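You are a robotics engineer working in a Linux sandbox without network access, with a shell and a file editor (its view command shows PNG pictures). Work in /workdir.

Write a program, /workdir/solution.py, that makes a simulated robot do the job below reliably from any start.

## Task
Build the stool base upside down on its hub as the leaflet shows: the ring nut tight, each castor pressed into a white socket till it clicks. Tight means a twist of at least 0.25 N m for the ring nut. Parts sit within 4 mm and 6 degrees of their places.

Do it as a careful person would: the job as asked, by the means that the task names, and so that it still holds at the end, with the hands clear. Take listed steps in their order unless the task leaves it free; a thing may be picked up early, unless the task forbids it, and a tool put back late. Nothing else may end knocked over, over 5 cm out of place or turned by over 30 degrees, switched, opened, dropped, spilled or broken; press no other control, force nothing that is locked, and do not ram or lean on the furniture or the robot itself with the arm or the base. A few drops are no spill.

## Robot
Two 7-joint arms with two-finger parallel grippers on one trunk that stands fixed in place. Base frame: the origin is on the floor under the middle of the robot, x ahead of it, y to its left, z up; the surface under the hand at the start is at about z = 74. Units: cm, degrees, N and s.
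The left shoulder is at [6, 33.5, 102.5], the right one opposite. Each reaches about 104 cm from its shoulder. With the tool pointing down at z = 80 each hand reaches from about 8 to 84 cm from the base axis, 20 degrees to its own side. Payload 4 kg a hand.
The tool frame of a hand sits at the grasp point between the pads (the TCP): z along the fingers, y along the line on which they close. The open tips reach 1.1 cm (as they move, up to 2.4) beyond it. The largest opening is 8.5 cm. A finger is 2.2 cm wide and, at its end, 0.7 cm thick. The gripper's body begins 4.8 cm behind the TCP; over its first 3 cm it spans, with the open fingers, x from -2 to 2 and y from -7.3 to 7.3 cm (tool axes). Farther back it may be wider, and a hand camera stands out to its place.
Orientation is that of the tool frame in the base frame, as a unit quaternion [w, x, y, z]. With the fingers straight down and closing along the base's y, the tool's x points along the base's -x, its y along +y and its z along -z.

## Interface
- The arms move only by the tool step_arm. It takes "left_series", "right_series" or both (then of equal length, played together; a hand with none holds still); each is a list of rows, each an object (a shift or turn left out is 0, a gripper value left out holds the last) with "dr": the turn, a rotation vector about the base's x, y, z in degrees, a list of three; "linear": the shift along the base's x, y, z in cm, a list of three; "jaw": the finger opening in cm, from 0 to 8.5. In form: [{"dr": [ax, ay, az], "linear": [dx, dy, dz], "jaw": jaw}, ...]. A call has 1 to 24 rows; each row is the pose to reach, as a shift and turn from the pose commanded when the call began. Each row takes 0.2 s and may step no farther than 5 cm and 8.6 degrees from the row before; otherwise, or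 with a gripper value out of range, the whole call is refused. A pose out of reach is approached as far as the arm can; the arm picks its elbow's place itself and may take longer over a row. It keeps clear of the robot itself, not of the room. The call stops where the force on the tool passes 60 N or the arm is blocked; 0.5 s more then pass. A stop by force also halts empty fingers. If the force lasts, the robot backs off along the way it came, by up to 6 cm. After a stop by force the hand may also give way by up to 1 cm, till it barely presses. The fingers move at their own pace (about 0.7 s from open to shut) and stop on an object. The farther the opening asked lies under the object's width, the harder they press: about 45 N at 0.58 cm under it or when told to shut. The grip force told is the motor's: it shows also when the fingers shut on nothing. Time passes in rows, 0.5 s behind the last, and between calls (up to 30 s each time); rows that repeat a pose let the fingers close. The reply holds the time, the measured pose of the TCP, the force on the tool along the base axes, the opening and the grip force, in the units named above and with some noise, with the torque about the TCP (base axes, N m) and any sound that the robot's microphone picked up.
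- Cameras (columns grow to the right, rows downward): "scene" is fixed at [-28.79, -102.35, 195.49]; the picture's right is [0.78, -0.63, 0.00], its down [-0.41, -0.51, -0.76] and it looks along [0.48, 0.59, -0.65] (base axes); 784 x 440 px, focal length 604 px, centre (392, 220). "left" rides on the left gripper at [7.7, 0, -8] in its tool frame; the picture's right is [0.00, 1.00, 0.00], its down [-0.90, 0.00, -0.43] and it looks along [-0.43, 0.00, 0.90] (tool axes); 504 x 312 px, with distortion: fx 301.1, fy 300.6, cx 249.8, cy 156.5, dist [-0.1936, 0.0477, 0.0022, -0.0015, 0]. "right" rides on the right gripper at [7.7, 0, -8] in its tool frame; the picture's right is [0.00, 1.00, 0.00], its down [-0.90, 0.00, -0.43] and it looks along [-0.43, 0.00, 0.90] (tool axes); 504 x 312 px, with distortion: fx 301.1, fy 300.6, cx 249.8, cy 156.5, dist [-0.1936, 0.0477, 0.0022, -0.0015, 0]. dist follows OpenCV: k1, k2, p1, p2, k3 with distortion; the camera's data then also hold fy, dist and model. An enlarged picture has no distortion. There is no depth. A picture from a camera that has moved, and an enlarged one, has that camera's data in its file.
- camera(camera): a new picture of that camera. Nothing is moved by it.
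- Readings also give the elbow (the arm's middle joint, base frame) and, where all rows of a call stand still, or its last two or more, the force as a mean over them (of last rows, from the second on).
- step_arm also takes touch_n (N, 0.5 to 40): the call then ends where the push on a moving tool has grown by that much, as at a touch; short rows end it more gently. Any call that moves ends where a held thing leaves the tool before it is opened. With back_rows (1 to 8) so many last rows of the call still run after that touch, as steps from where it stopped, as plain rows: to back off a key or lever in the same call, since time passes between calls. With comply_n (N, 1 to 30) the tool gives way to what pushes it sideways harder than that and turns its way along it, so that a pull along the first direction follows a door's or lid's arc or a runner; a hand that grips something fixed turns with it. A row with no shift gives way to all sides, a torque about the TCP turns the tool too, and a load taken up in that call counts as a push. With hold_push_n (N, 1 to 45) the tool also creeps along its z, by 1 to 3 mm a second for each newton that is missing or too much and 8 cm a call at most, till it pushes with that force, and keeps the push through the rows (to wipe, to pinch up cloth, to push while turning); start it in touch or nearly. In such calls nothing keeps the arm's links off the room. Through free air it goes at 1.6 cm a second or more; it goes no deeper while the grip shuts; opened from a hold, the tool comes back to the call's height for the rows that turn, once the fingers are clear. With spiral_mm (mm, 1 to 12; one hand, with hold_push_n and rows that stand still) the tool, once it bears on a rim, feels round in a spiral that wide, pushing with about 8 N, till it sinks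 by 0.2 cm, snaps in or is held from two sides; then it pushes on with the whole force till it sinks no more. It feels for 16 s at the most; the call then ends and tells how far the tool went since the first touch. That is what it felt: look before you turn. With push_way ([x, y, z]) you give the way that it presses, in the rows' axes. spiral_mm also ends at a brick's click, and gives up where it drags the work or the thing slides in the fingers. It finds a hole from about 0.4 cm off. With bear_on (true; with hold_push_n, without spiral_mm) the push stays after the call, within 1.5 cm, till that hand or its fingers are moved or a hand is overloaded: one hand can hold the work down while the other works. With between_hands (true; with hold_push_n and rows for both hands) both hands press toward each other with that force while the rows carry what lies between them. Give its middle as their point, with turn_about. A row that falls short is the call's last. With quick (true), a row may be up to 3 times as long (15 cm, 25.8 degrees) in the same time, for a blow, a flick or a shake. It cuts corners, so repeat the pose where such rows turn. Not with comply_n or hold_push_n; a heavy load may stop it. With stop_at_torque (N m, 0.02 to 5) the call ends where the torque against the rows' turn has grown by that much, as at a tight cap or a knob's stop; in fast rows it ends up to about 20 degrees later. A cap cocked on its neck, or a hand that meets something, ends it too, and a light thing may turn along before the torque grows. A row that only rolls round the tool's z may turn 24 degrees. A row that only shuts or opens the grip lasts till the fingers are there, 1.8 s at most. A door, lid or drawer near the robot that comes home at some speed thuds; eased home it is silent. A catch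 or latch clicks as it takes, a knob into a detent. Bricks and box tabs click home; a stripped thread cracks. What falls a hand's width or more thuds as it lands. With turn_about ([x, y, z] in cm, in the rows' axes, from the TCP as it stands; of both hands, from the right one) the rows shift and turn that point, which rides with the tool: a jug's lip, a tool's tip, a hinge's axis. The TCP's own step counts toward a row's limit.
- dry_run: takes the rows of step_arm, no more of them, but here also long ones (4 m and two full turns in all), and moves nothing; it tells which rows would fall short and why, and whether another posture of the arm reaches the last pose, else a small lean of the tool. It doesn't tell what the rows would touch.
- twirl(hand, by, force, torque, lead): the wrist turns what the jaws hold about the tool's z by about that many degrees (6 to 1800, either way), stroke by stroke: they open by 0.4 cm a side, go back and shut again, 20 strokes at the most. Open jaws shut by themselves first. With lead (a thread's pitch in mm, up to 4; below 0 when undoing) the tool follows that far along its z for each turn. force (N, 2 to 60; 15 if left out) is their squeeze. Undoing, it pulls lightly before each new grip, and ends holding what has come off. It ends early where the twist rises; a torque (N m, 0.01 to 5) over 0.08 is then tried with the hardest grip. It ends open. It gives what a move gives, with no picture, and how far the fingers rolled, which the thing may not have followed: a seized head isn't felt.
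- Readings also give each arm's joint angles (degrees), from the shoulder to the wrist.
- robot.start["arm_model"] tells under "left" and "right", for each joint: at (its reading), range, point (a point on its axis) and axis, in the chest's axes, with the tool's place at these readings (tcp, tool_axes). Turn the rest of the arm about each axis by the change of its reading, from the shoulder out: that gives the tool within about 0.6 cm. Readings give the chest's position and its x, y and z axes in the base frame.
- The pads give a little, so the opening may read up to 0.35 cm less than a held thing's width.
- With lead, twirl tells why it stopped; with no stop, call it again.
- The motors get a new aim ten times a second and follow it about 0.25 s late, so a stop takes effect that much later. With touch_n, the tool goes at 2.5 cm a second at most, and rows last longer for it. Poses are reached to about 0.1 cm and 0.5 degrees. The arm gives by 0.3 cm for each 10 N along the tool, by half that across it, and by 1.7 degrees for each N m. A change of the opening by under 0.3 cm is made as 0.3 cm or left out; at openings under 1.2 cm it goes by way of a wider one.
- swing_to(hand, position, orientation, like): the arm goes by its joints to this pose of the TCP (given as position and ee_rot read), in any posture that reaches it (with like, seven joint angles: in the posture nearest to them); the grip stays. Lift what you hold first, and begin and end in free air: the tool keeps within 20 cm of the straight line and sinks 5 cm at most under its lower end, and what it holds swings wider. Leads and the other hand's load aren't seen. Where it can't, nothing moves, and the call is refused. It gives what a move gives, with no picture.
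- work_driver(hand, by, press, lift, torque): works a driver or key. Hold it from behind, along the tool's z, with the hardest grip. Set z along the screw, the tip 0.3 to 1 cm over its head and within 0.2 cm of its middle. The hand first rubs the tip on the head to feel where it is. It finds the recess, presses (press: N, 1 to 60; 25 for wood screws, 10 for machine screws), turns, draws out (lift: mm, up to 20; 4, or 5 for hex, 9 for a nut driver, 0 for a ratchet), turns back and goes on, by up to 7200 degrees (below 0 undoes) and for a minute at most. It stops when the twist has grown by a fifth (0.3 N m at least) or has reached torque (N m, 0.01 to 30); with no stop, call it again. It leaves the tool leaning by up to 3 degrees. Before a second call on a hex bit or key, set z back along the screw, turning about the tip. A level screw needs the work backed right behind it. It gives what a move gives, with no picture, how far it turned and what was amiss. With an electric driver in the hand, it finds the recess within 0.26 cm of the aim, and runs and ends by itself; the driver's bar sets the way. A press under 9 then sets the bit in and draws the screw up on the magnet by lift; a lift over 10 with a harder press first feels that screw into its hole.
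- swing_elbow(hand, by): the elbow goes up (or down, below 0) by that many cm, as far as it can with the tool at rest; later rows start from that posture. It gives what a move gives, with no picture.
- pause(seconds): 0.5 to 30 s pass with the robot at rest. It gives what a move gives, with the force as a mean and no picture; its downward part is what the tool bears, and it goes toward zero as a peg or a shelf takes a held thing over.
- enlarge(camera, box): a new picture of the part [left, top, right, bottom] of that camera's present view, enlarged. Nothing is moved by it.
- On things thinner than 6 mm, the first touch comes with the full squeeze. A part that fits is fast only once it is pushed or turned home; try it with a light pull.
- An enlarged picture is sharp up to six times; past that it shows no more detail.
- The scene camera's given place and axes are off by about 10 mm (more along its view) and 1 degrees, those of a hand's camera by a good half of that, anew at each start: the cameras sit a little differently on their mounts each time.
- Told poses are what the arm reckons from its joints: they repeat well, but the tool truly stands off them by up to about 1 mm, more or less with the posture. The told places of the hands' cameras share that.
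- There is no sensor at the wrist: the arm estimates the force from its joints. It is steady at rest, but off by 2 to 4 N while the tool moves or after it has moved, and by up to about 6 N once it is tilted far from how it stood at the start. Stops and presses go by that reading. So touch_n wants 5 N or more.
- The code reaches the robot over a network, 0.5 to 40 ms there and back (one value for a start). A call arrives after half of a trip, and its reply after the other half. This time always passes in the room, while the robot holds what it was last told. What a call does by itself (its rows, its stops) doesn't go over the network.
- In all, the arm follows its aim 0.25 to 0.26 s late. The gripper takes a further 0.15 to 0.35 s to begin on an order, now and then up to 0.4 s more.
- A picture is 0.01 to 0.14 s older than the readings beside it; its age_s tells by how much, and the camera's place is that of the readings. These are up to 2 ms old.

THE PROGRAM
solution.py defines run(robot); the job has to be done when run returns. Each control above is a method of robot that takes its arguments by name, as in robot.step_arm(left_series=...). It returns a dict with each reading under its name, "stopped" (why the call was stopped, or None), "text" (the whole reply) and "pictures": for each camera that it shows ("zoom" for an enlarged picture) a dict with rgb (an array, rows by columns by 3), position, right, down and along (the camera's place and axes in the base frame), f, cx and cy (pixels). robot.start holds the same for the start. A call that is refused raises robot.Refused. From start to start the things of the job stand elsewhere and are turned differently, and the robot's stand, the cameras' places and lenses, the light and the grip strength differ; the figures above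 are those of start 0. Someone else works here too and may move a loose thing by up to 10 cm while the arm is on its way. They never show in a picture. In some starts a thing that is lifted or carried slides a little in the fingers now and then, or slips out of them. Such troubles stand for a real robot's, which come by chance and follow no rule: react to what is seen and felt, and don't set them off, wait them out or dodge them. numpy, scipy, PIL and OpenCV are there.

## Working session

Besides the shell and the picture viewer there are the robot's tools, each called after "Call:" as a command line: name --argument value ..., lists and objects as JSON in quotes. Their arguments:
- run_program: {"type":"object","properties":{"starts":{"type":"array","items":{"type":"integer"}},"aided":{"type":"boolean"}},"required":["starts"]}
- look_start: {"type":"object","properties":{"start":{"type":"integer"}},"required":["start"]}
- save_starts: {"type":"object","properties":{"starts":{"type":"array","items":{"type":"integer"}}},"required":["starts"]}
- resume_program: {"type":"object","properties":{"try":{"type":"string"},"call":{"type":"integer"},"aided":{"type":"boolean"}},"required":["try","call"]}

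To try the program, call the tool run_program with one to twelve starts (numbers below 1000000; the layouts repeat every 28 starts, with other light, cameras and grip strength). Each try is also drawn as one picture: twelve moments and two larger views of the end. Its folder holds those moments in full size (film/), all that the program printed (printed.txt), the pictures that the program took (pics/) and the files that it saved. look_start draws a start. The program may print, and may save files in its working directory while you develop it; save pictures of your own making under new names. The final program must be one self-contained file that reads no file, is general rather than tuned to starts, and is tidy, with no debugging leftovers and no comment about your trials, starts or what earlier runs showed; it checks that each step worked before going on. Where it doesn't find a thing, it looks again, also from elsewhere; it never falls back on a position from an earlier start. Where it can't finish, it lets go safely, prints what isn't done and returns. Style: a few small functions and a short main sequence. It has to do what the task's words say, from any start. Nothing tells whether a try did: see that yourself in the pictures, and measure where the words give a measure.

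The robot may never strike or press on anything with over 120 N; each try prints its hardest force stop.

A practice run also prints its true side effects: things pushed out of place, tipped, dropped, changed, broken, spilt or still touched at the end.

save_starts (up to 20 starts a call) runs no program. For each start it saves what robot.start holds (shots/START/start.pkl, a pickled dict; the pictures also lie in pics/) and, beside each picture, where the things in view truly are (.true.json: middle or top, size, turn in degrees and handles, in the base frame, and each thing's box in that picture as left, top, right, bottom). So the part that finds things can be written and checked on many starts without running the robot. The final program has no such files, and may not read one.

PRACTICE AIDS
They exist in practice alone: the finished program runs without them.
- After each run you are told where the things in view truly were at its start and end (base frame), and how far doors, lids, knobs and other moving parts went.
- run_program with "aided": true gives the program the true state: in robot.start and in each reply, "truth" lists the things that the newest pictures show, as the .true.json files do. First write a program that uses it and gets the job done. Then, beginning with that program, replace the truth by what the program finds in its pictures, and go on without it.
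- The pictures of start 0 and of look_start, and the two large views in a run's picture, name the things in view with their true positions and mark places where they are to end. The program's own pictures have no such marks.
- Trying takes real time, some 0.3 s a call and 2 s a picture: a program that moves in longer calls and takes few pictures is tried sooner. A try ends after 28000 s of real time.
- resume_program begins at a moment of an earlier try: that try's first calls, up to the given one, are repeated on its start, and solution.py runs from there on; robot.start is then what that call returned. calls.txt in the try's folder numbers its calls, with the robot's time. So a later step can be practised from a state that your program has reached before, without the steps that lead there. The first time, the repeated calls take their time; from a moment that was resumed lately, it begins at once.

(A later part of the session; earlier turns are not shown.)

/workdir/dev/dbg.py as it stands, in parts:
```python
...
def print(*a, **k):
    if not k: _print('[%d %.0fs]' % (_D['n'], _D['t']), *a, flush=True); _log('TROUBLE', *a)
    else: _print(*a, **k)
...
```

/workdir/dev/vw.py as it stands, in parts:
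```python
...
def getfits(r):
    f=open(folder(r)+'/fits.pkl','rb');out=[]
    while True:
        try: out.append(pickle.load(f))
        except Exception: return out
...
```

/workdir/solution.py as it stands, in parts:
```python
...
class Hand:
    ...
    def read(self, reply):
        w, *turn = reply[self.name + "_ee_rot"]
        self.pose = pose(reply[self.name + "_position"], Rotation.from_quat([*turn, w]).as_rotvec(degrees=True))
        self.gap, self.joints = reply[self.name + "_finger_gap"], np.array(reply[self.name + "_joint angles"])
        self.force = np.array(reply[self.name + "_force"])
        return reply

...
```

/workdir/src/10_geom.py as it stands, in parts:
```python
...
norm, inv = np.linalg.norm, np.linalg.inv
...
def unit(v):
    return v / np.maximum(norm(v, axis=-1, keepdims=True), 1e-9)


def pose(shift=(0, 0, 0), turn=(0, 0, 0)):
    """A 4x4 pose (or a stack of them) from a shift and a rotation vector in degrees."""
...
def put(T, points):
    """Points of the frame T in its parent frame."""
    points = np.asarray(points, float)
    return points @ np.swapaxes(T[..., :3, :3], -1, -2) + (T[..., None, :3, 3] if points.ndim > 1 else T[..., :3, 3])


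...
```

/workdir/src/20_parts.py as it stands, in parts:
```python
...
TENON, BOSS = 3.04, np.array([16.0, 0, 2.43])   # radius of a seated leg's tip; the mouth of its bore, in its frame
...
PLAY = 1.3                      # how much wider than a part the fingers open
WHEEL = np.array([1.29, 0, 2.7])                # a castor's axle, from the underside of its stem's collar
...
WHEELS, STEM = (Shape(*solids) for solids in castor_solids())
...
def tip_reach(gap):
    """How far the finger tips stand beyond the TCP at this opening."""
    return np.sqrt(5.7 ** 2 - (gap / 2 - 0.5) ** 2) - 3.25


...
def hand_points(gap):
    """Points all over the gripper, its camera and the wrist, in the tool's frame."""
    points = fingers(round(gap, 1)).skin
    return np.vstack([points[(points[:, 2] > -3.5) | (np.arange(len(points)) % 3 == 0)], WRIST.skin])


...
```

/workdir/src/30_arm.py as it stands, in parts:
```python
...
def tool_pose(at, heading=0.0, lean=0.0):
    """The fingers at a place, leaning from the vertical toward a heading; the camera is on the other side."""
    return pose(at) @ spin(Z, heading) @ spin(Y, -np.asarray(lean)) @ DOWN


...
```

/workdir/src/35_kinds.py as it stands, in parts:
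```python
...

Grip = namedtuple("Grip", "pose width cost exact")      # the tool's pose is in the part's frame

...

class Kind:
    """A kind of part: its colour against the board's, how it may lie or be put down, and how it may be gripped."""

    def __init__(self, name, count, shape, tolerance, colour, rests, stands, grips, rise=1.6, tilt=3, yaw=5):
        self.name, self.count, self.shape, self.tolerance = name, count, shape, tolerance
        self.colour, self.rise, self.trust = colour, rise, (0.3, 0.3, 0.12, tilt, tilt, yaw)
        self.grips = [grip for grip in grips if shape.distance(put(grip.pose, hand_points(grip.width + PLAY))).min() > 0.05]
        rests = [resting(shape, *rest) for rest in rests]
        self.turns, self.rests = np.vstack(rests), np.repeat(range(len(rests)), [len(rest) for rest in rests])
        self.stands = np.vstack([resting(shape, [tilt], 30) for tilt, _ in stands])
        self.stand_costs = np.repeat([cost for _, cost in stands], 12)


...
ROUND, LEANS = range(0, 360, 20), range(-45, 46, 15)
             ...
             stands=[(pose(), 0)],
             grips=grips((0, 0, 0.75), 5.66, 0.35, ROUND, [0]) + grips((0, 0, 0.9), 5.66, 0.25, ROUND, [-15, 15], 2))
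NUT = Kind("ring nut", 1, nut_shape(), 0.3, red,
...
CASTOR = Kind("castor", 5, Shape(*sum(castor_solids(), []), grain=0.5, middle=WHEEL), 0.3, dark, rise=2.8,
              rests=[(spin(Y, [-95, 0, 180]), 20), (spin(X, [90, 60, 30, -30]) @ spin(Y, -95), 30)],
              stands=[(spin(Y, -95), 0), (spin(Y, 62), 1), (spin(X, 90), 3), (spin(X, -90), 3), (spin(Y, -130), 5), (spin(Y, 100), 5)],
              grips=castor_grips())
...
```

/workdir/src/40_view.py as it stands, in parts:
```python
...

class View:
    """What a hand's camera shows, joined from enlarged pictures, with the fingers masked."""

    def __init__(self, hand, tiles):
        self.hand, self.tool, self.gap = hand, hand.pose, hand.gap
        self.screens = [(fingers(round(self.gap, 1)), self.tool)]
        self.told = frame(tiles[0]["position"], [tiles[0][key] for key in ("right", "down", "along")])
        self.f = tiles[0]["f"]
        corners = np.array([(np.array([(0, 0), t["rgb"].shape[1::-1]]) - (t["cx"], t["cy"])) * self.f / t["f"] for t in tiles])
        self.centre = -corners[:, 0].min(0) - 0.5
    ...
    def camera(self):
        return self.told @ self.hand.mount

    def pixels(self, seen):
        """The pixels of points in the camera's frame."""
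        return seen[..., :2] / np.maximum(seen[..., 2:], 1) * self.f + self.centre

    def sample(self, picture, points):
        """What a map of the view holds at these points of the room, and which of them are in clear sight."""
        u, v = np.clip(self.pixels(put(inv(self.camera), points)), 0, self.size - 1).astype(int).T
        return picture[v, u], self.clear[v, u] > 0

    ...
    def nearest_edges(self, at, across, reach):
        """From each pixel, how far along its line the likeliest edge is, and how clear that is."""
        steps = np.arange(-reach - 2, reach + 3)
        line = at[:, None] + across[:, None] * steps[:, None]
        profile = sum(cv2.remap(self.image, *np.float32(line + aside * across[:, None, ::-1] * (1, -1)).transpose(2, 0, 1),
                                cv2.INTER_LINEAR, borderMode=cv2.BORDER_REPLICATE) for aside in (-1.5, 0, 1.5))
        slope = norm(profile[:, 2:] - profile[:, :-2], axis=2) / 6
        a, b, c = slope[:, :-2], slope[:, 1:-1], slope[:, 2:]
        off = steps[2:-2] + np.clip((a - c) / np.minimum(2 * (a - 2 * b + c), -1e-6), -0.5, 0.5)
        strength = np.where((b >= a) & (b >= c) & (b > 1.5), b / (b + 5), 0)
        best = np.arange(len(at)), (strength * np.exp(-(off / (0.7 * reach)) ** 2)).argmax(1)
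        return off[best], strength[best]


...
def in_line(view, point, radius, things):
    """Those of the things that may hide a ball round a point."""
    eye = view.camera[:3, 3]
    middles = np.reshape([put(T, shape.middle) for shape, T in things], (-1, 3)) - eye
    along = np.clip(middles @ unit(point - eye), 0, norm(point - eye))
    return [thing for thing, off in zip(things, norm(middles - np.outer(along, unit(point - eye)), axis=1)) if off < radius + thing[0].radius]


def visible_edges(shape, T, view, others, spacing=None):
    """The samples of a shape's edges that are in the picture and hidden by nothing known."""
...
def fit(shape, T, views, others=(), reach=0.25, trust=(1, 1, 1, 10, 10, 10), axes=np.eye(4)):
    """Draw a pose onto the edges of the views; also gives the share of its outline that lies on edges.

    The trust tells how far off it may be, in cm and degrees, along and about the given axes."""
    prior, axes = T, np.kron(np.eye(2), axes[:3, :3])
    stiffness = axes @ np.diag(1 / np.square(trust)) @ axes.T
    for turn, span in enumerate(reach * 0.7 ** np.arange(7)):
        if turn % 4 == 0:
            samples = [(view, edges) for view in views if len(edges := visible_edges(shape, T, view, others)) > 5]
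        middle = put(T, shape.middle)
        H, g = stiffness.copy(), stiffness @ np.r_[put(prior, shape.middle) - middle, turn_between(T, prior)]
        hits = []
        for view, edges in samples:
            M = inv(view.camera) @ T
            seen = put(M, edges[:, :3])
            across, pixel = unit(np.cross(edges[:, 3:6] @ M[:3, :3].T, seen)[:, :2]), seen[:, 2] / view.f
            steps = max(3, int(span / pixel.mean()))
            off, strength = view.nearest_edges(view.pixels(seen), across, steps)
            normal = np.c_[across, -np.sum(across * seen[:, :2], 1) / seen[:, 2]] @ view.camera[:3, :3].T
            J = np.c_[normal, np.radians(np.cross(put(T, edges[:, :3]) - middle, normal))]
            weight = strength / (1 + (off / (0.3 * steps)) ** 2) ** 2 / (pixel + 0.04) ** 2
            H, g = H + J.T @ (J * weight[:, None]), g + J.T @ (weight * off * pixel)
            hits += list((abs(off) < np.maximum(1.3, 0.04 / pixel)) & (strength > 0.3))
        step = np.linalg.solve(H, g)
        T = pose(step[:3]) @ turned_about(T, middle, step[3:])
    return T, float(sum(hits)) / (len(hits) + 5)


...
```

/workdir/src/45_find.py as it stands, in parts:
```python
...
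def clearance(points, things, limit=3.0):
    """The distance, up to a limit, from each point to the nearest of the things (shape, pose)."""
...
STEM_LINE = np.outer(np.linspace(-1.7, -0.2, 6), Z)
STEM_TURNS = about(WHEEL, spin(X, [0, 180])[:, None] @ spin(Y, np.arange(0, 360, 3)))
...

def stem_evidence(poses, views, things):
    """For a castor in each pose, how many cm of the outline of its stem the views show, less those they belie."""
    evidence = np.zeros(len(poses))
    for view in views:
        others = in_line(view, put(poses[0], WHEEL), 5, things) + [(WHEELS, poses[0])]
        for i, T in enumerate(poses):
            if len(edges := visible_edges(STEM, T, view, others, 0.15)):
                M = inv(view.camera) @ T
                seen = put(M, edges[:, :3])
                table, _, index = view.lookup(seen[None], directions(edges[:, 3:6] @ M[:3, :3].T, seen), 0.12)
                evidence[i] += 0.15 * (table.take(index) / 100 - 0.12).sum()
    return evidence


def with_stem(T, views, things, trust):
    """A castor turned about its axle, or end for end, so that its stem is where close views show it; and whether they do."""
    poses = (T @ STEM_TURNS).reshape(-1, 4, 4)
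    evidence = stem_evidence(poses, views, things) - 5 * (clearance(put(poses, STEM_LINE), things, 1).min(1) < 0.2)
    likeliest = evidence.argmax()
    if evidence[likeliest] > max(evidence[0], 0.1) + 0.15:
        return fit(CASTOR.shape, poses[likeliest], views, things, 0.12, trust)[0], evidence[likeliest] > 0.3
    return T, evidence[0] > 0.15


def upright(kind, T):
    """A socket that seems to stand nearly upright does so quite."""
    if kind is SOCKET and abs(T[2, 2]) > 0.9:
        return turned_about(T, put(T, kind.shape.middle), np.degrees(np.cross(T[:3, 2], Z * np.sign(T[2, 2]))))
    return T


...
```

```bash
cd /workdir; cp -r src src_021; python3 - <<'EOF'
import re
p='src/35_kinds.py'; s=open(p).read()
a=s.index('Grip = namedtuple'); b=s.index('class Kind:')
s=s[:a]+'''Grip = namedtuple("Grip", "pose held width opening cost firm")    # the tool in the part's frame, before and after it shuts


def grips(at, width, bite, headings, leans, cost=0.0, per_lean=0.0, firm=True, turn=(0, 0, 0), skew=0):
    """Grips across a point of a part, with the finger tips a bite beyond it; only firm ones do for fitting it.

    A grip with a skew about x rolls the part square as it shuts."""
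    for heading, lean in product(headings, leans):
        T = pose(turn=turn) @ tool_pose((0, 0, 0), heading, lean) @ pose((bite - tip_reach(width)) * Z)
        yield Grip(pose(at, skew * X) @ T, pose(at) @ T, width, width + PLAY + 0.04 * abs(skew), cost + per_lean * abs(lean), firm)


def leg_grips():
    for x, z, width, cost in ((3.8, -0.9, 3.0, 0), (6.3, -0.5, 2.9, 0.5), (9.5, 0.1, 2.65, 2)):
        for heading in (0, 180):
            yield from grips((x, 0, z), width, 1.3, [heading], LEANS, cost + heading / 360, 0.02)
        for skew in (-28, -20, -10, 10, 20, 28):
            yield from grips((x, 0, z + 0.2), width, 1.1, [0, 180], LEANS, cost + 1 + abs(skew) / 4, 0.02, skew=skew)
    yield from grips(BOSS - 1.2 * Z, 3.1, 0.9, range(0, 360, 15), LEANS, 9, 0.02, False)


def castor_grips():
    all_round = range(-180, 180, 8)
    yield from grips(WHEEL, 4.3, 1.3, [0, 180], all_round)
    yield from grips(WHEEL, 4.3, 0.6, [0, 180], all_round, 1.5)
    yield from grips(WHEEL, 4.3, -0.5, [0, 180], all_round[::2], 3, firm=False)
    yield from grips(WHEEL, 4.0, 1.6, [90, 270], range(-120, 121, 15), 3)
    for side, roll in product((-1, 1), range(0, 180, 15)):
        yield from grips(WHEEL + 1.7 * side * Y, 4.0, 0.6, [90, 270], all_round[::3], 5, 0, False, roll * Y)


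def socket_grips():
    yield from grips((0, 0, 0.2), 2.3, 0.55, ROUND, LEANS, 0, 0.02)
    yield from grips((0, 0, 0.2), 2.3, 0.3, ROUND, [-50, -35, 35, 50], 2.5)
    yield from grips((0, 0, 0.2), 2.3, 0.4, ROUND, [side * lean for side in (-1, 1) for lean in range(65, 126, 15)], 3, firm=False)
    yield from grips((0, 0, -1.2), 1.6, 0.15, ROUND, [-135, -110, 110, 135], 4, firm=False)


'''+s[b:]
s=s.replace("hand_points(grip.width + PLAY))).min() > 0.05]","hand_points(grip.opening))).min() > 0.05]")
s=s.replace("grips=grips((0, 0, 0.75), 5.66, 0.35, ROUND, [0]) + grips((0, 0, 0.9), 5.66, 0.25, ROUND, [-15, 15], 2))","grips=[*grips((0, 0, 0.75), 5.66, 0.35, ROUND, [0]), *grips((0, 0, 0.9), 5.66, 0.25, ROUND, [-15, 15], 2)])")
open(p,'w').write(s)

p='src/45_find.py'; s=open(p).read()
s='\n\n'+s
a=s.index('def stem_evidence'); b=s.index('def upright')
s=s[:a]+'''def stem_evidence(poses, views, things):
    """For a castor in each pose, how many cm of the outline of its stem the views show, less those they belie."""
    evidence = np.zeros(len(poses))
    for view in views:
        axle = put(poses[0], WHEEL)
        others, step = in_line(view, axle, 5, things) + [(WHEELS, poses[0])], 0.06 * view.f / norm(view.camera[:3, 3] - axle)
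        image = cv2.GaussianBlur(view.image, (0, 0), 0.4 * step)
        for i, T in enumerate(poses):
            if len(edges := visible_edges(STEM, T, view, others, 0.15)):
                at, across, _ = view.project(T, edges)
                along = across[:, ::-1] * (1, -1)
                colours = colours_at(image, at[:, None] + step * np.stack([across, -across, along, -along], 1))
                over, by = norm(colours[:, ::2] - colours[:, 1::2], axis=2).T
                evidence[i] += 0.15 * np.sum((over - by) / (over + by + 10) - 0.2)
    return evidence


def with_stem(T, views, things):
    """A castor turned about its axle, or end for end, if close views clearly show its stem elsewhere."""
    poses = (T @ STEM_TURNS).reshape(-1, 4, 4)
    sunk = np.maximum(0.25 - clearance(put(poses, STEM_LINE), things, 1).min(1), 0)
    evidence = stem_evidence(poses, views, things) - 4 * sunk
    if evidence.max() < evidence[0] + 0.8:
        return T
    return fit(CASTOR.shape, poses[evidence.argmax()], views, things, 0.12, (0.1, 0.1, 0.1, 2, 2, 2))[0]


'''+s[b:]
open(p,'w').write(s)

p='src/40_view.py'; s=open(p).read()
s=s.replace('''class View:
''','''def colours_at(image, pixels):
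    return cv2.remap(image, *np.float32(pixels).transpose(2, 0, 1), cv2.INTER_LINEAR, borderMode=cv2.BORDER_REPLICATE)


class View:
''')
s=s.replace('''    def sample(self, picture, points):''','''    def project(self, T, edges):
        """For edge samples in the frame T: their pixels, the ways across them in the picture, and their places for the camera."""
        M = inv(self.camera) @ T
        seen = put(M, edges[:, :3])
        return self.pixels(seen), unit(np.cross(edges[:, 3:6] @ M[:3, :3].T, seen)[:, :2]), seen

    def sample(self, picture, points):''')
s=s.replace('''        profile = sum(cv2.remap(self.image, *np.float32(line + aside * across[:, None, ::-1] * (1, -1)).transpose(2, 0, 1),
                                cv2.INTER_LINEAR, borderMode=cv2.BORDER_REPLICATE) for aside in (-1.5, 0, 1.5))
''','''        profile = sum(colours_at(self.image, line + aside * across[:, None, ::-1] * (1, -1)) for aside in (-1.5, 0, 1.5))
''')
s=s.replace('''            M = inv(view.camera) @ T
            seen = put(M, edges[:, :3])
            across, pixel = unit(np.cross(edges[:, 3:6] @ M[:3, :3].T, seen)[:, :2]), seen[:, 2] / view.f
            steps = max(3, int(span / pixel.mean()))
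            off, strength = view.nearest_edges(view.pixels(seen), across, steps)
''','''            at, across, seen = view.project(T, edges)
            pixel = seen[:, 2] / view.f
            steps = max(3, int(span / pixel.mean()))
            off, strength = view.nearest_edges(at, across, steps)
''')
open(p,'w').write(s)
EOF
cat dev/t_st4.py dev/t_st5.py; ls /tmp/*.pkl; cat dev/all.sh
```

```text
from t_tr import *
C=pickle.load(open('/tmp/stem2.pkl','rb'))
for key,biases in(('old',(.06,.12,.18)),((.06,4),(.2,.3,.4)),((.06,10),(.15,.25,.3)),((.1,6),(.2,.3,.4)),((.1,15),(.15,.25,.3))):
  for bias in biases:
    out={}
    for c in C:
        e=c['E'][key]-bias*c['len']-5*(c['gap']<.2);i=e.argmax();far=norm(c['tips']-c['tips'][i],axis=1)>.7
        out.setdefault(c['who'],[]).append((e[i],e[i]-e[far].max(),norm(c['tips'][i]-c['tips'][0])<.4))
    print(key,bias,*['%s n%d same %d best %s margin %s'%(w[:4],len(o),sum(x[2] for x in o),np.percentile([x[0] for x in o],[10,25,50]).round(1),np.percentile([x[1] for x in o],[10,25,50]).round(1)) for w,o in out.items()])
from t_tr import *
C=pickle.load(open('/tmp/stem2.pkl','rb'));ims=[];labs=[];who=sys.argv[1]
for c in C:
    e=c['E'][.06,10]-.2*c['len']-5*(c['gap']<.2);i=e.argmax();far=norm(c['tips']-c['tips'][i],axis=1)>.7;m=e[i]-e[far].max();same=norm(c['tips'][i]-c['tips'][0])<.4
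    if c['who'].startswith(who) and (not same or m<1.2 if who=='in_' else not same and e[i]-e[0]>.4):
        f=c['f'];poses=(f['T']@STEM_TURNS).reshape(-1,4,4)
        for v in views_of('021_start%d'%c['s'],f):
            im=draw(v,[(STEM,poses[0],(255,0,0)),(STEM,poses[i])],(put(f['T'],WHEEL),5.5),others=[(WHEELS,f['T'])]);ims.append(cv2.resize(im,(230,230),interpolation=cv2.INTER_AREA));labs.append('%d %d e%.1f n%.1f m%.1f'%(c['s'],c['n'],e[i],e[0],m))
grid(ims[:30],6,'/workdir/v/%s.png'%sys.argv[2],labs,1);print(len(ims))
/tmp/all0.pkl
/tmp/all1.pkl
/tmp/all10.pkl
/tmp/all11.pkl
/tmp/all12.pkl
/tmp/all15.pkl
/tmp/all2.pkl
/tmp/all3.pkl
/tmp/all4.pkl
/tmp/all5.pkl
/tmp/all6.pkl
/tmp/all7.pkl
/tmp/all8.pkl
/tmp/all9.pkl
/tmp/stem.pkl
/tmp/stem2.pkl
cd /workdir/dev; python3 t_all.py 0 1 2 3 4 5 6 > /tmp/a.txt 2>&1 & cd /workdir/dev; python3 t_all.py 7 8 9 10 11 12 15 >/tmp/b.txt 2>&1; wait; cat /tmp/a.txt /tmp/b.txt
python3 -c "
import pickle,glob;from show import grid
I=[(s,i) for s in [*range(13),15] for i in pickle.load(open(f'/tmp/all{s}.pkl','rb'))[1]]
I and grid([i for s,i in I],3,'../v/a.png',[s for s,i in I])"
```

```bash
cd /workdir/dev; cat > t_b.py <<'EOF'
from t_tr import *
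import collections
S=collections.defaultdict(list)
for s in range(8):
    for f in getfits('021_start%d'%s):
        if f['who'] in('inspect','register'): S[f['who'],f['name'],len(f['views'])].append(f['sup'])
for k,v in sorted(S.items()): v=np.sort(v);print(k,len(v),'low',v[:12].round(2),'med %.2f'%np.median(v))
EOF
python3 t_b.py; cd ..; for s in 0 1 2 6 7; do echo == $s; grep TROUBLE runs/021_start$s/log.txt | cut -c1-170 | head -20; done
```

```text
('inspect', 'castor', 1) 121 low [0.   0.   0.   0.01 0.14 0.3  0.35 0.42 0.6  0.61 0.61 0.63] med 0.82
('inspect', 'castor', 2) 29 low [0.47 0.49 0.51 0.51 0.57 0.58 0.58 0.61 0.62 0.62 0.63 0.65] med 0.67
('inspect', 'castor', 3) 6 low [0.25 0.7  0.71 0.76 0.76 0.77] med 0.73
('inspect', 'leg', 1) 56 low [0.74 0.76 0.85 0.87 0.87 0.88 0.88 0.88 0.89 0.89 0.89 0.89] med 0.93
('inspect', 'leg', 2) 47 low [0.45 0.49 0.53 0.54 0.59 0.59 0.59 0.6  0.6  0.61 0.67 0.7 ] med 0.78
('inspect', 'leg', 3) 2 low [0.86 0.87] med 0.86
('inspect', 'plate', 1) 7 low [0.74 0.85 0.87 0.88 0.9  0.91 0.91] med 0.88
('inspect', 'plate', 2) 7 low [0.62 0.63 0.66 0.67 0.7  0.72 0.78] med 0.67
('inspect', 'ring nut', 1) 7 low [0.97 0.97 0.97 0.97 0.97 0.98 0.98] med 0.97
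('inspect', 'ring nut', 2) 23 low [0.37 0.38 0.44 0.57 0.6  0.61 0.61 0.62 0.63 0.64 0.65 0.69] med 0.69
('inspect', 'socket', 1) 147 low [0.67 0.71 0.72 0.72 0.72 0.73 0.73 0.74 0.74 0.74 0.74 0.75] med 0.88
('inspect', 'socket', 2) 31 low [0.56 0.59 0.64 0.65 0.66 0.66 0.68 0.69 0.69 0.69 0.71 0.72] med 0.74
('register', 'hub', 1) 252 low [0.   0.   0.23 0.24 0.27 0.28 0.3  0.33 0.34 0.34 0.36 0.37] med 0.82
('register', 'leg', 1) 136 low [0.17 0.24 0.26 0.28 0.29 0.31 0.32 0.33 0.37 0.39 0.39 0.39] med 0.65
('register', 'leg', 2) 68 low [0.38 0.38 0.39 0.39 0.41 0.41 0.42 0.44 0.45 0.46 0.47 0.47] med 0.60
('register', 'socket', 1) 170 low [0. 0. 0. 0. 0. 0. 0. 0. 0. 0. 0. 0.] med 0.77
('register', 'socket', 2) 85 low [0.38 0.41 0.44 0.47 0.47 0.47 0.48 0.48 0.54 0.55 0.56 0.57] med 0.75
== 0
[168 270s 419] TROUBLE fit_leg: the left hand was stopped: stopped in row 4 (left hand): the held thing left the tool; the commanded pose is now the measured one
[203 332s 490] TROUBLE fit_leg: the left hand was stopped: stopped in row 7 (left hand): the held thing left the tool; the commanded pose is now the measured one
[356 527s 763] TROUBLE fit_leg: the left hand was stopped: stopped in row 6 (left hand): the held thing left the tool; the commanded pose is now the measured one
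[632 935s 1415] TROUBLE screw_nut: the ring nut isn't tight
[927 1317s 2077] TROUBLE no click
[989 1387s 2235] TROUBLE no click
[1025 1428s 2310] TROUBLE fit_castor: the castor can't be brought to its place as it is held
[1081 1503s 2465] TROUBLE no click
[1146 1565s 2636] TROUBLE no click
[1229 1679s 2900] TROUBLE no click
[1240 1686s 2920] TROUBLE fit_castor: the castor doesn't sit in its place
[1314 1774s 3218] TROUBLE no click
[1325 1783s 3237] TROUBLE fit_castor: the castor doesn't sit in its place
[1365 1829s 3303] TROUBLE fit_castor: the castor's stem can't be made out
[1488 1980s 3595] TROUBLE no click
[1502 1987s 3613] TROUBLE fit_castor: the castor doesn't sit in its place
[1542 2032s 3684] TROUBLE fit_castor: the castor's stem can't be made out
[1616 2152s 3858] TROUBLE fit_castor: the castor's stem can't be made out
[1681 2237s 4063] TROUBLE no click
== 1
[486 684s 1153] TROUBLE screw_nut: the ring nut doesn't sit in its place
[790 1102s 1893] TROUBLE no click
[826 1149s 1961] TROUBLE fit_castor: the castor's stem can't be made out
[864 1216s 2052] TROUBLE fit_castor: the castor's stem can't be made out
[926 1311s 2233] TROUBLE no click
[1002 1391s 2436] TROUBLE no click
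[1028 1434s 2511] TROUBLE fit_castor: the right arm's swing was stopped: stopped (right hand): the held thing left the tool; the commanded pose is now the measured one
[1147 1619s 2877] TROUBLE no click
[1180 1665s 2945] TROUBLE fit_castor: no castor could be picked up
[1182 1674s 2955] TROUBLE fit_castor: no castor could be picked up
[1184 1679s 2963] TROUBLE fit_castor: no castor could be picked up
[1186 1684s 2970] TROUBLE fit_castor: no castor could be picked up
[1188 1690s 2976] TROUBLE fit_castor: no castor could be picked up
[1190 1695s 2983] TROUBLE fit_castor: no castor could be picked up
[1192 1700s 2989] TROUBLE fit_castor: no castor could be picked up
[1194 1705s 2996] TROUBLE fit_castor: no castor could be picked up
[1194 1705s 2996] TROUBLE run:1578 run:1493 persist:1485 Trouble('fit_castor failed time and again')
== 2
[299 418s 638] TROUBLE fit_leg: the leg doesn't sit in its place
[536 729s 1161] TROUBLE screw_nut: the ring nut isn't tight
[827 1110s 1826] TROUBLE no click
[916 1235s 2026] TROUBLE no click
[1000 1358s 2247] TROUBLE no click
[1025 1398s 2324] TROUBLE fit_castor: the right arm's swing was stopped: stopped (right hand): the held thing left the tool; the commanded pose is now the measured one
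[1144 1588s 2643] TROUBLE no click
[1187 1643s 2762] TROUBLE fit_castor: the castor's stem can't be made out
[1213 1703s 2842] TROUBLE fit_castor: the left arm's swing was stopped: stopped (left hand): the held thing left the tool; the commanded pose is now the measured one
[1296 1872s 3072] TROUBLE fit_castor: the right hand was stopped: stopped in row 5 (right hand): the held thing left the tool; the commanded pose is now the measured one
[1367 1970s 3260] TROUBLE no click
[1378 1978s 3281] TROUBLE fit_castor: the castor doesn't sit in its place
[1430 2033s 3420] TROUBLE no click
[1441 2041s 3437] TROUBLE fit_castor: the castor doesn't sit in its place
[1487 2122s 3546] TROUBLE fit_castor: the castor's stem can't be made out
[1588 2271s 3813] TROUBLE no click
== 6
[488 696s 1100] TROUBLE screw_nut: the ring nut isn't tight
[774 1054s 1720] TROUBLE fit_castor: the castor's stem can't be made out
[832 1140s 1881] TROUBLE no click
[893 1219s 2030] TROUBLE no click
[921 1250s 2066] TROUBLE fit_castor: the right arm's swing was stopped: stopped (right hand): the held thing left the tool; the commanded pose is now the measured one
[1024 1421s 2357] TROUBLE no click
[1137 1589s 2636] TROUBLE no click
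[1272 1815s 3013] TROUBLE no click
== 7
[249 352s 554] TROUBLE fit_leg: the leg doesn't sit in its place
[303 398s 625] TROUBLE fit_leg: the leg doesn't sit in its place
[589 810s 1289] TROUBLE screw_nut: the ring nut isn't tight
[614 872s 1432] TROUBLE screw_nut: the ring nut doesn't sit in its place
[639 917s 1507] TROUBLE screw_nut: the ring nut doesn't sit in its place
[956 1333s 2166] TROUBLE no click
[1037 1418s 2372] TROUBLE no click
[1095 1481s 2518] TROUBLE no click
[1157 1544s 2670] TROUBLE no click
[1255 1687s 2955] TROUBLE no click
```

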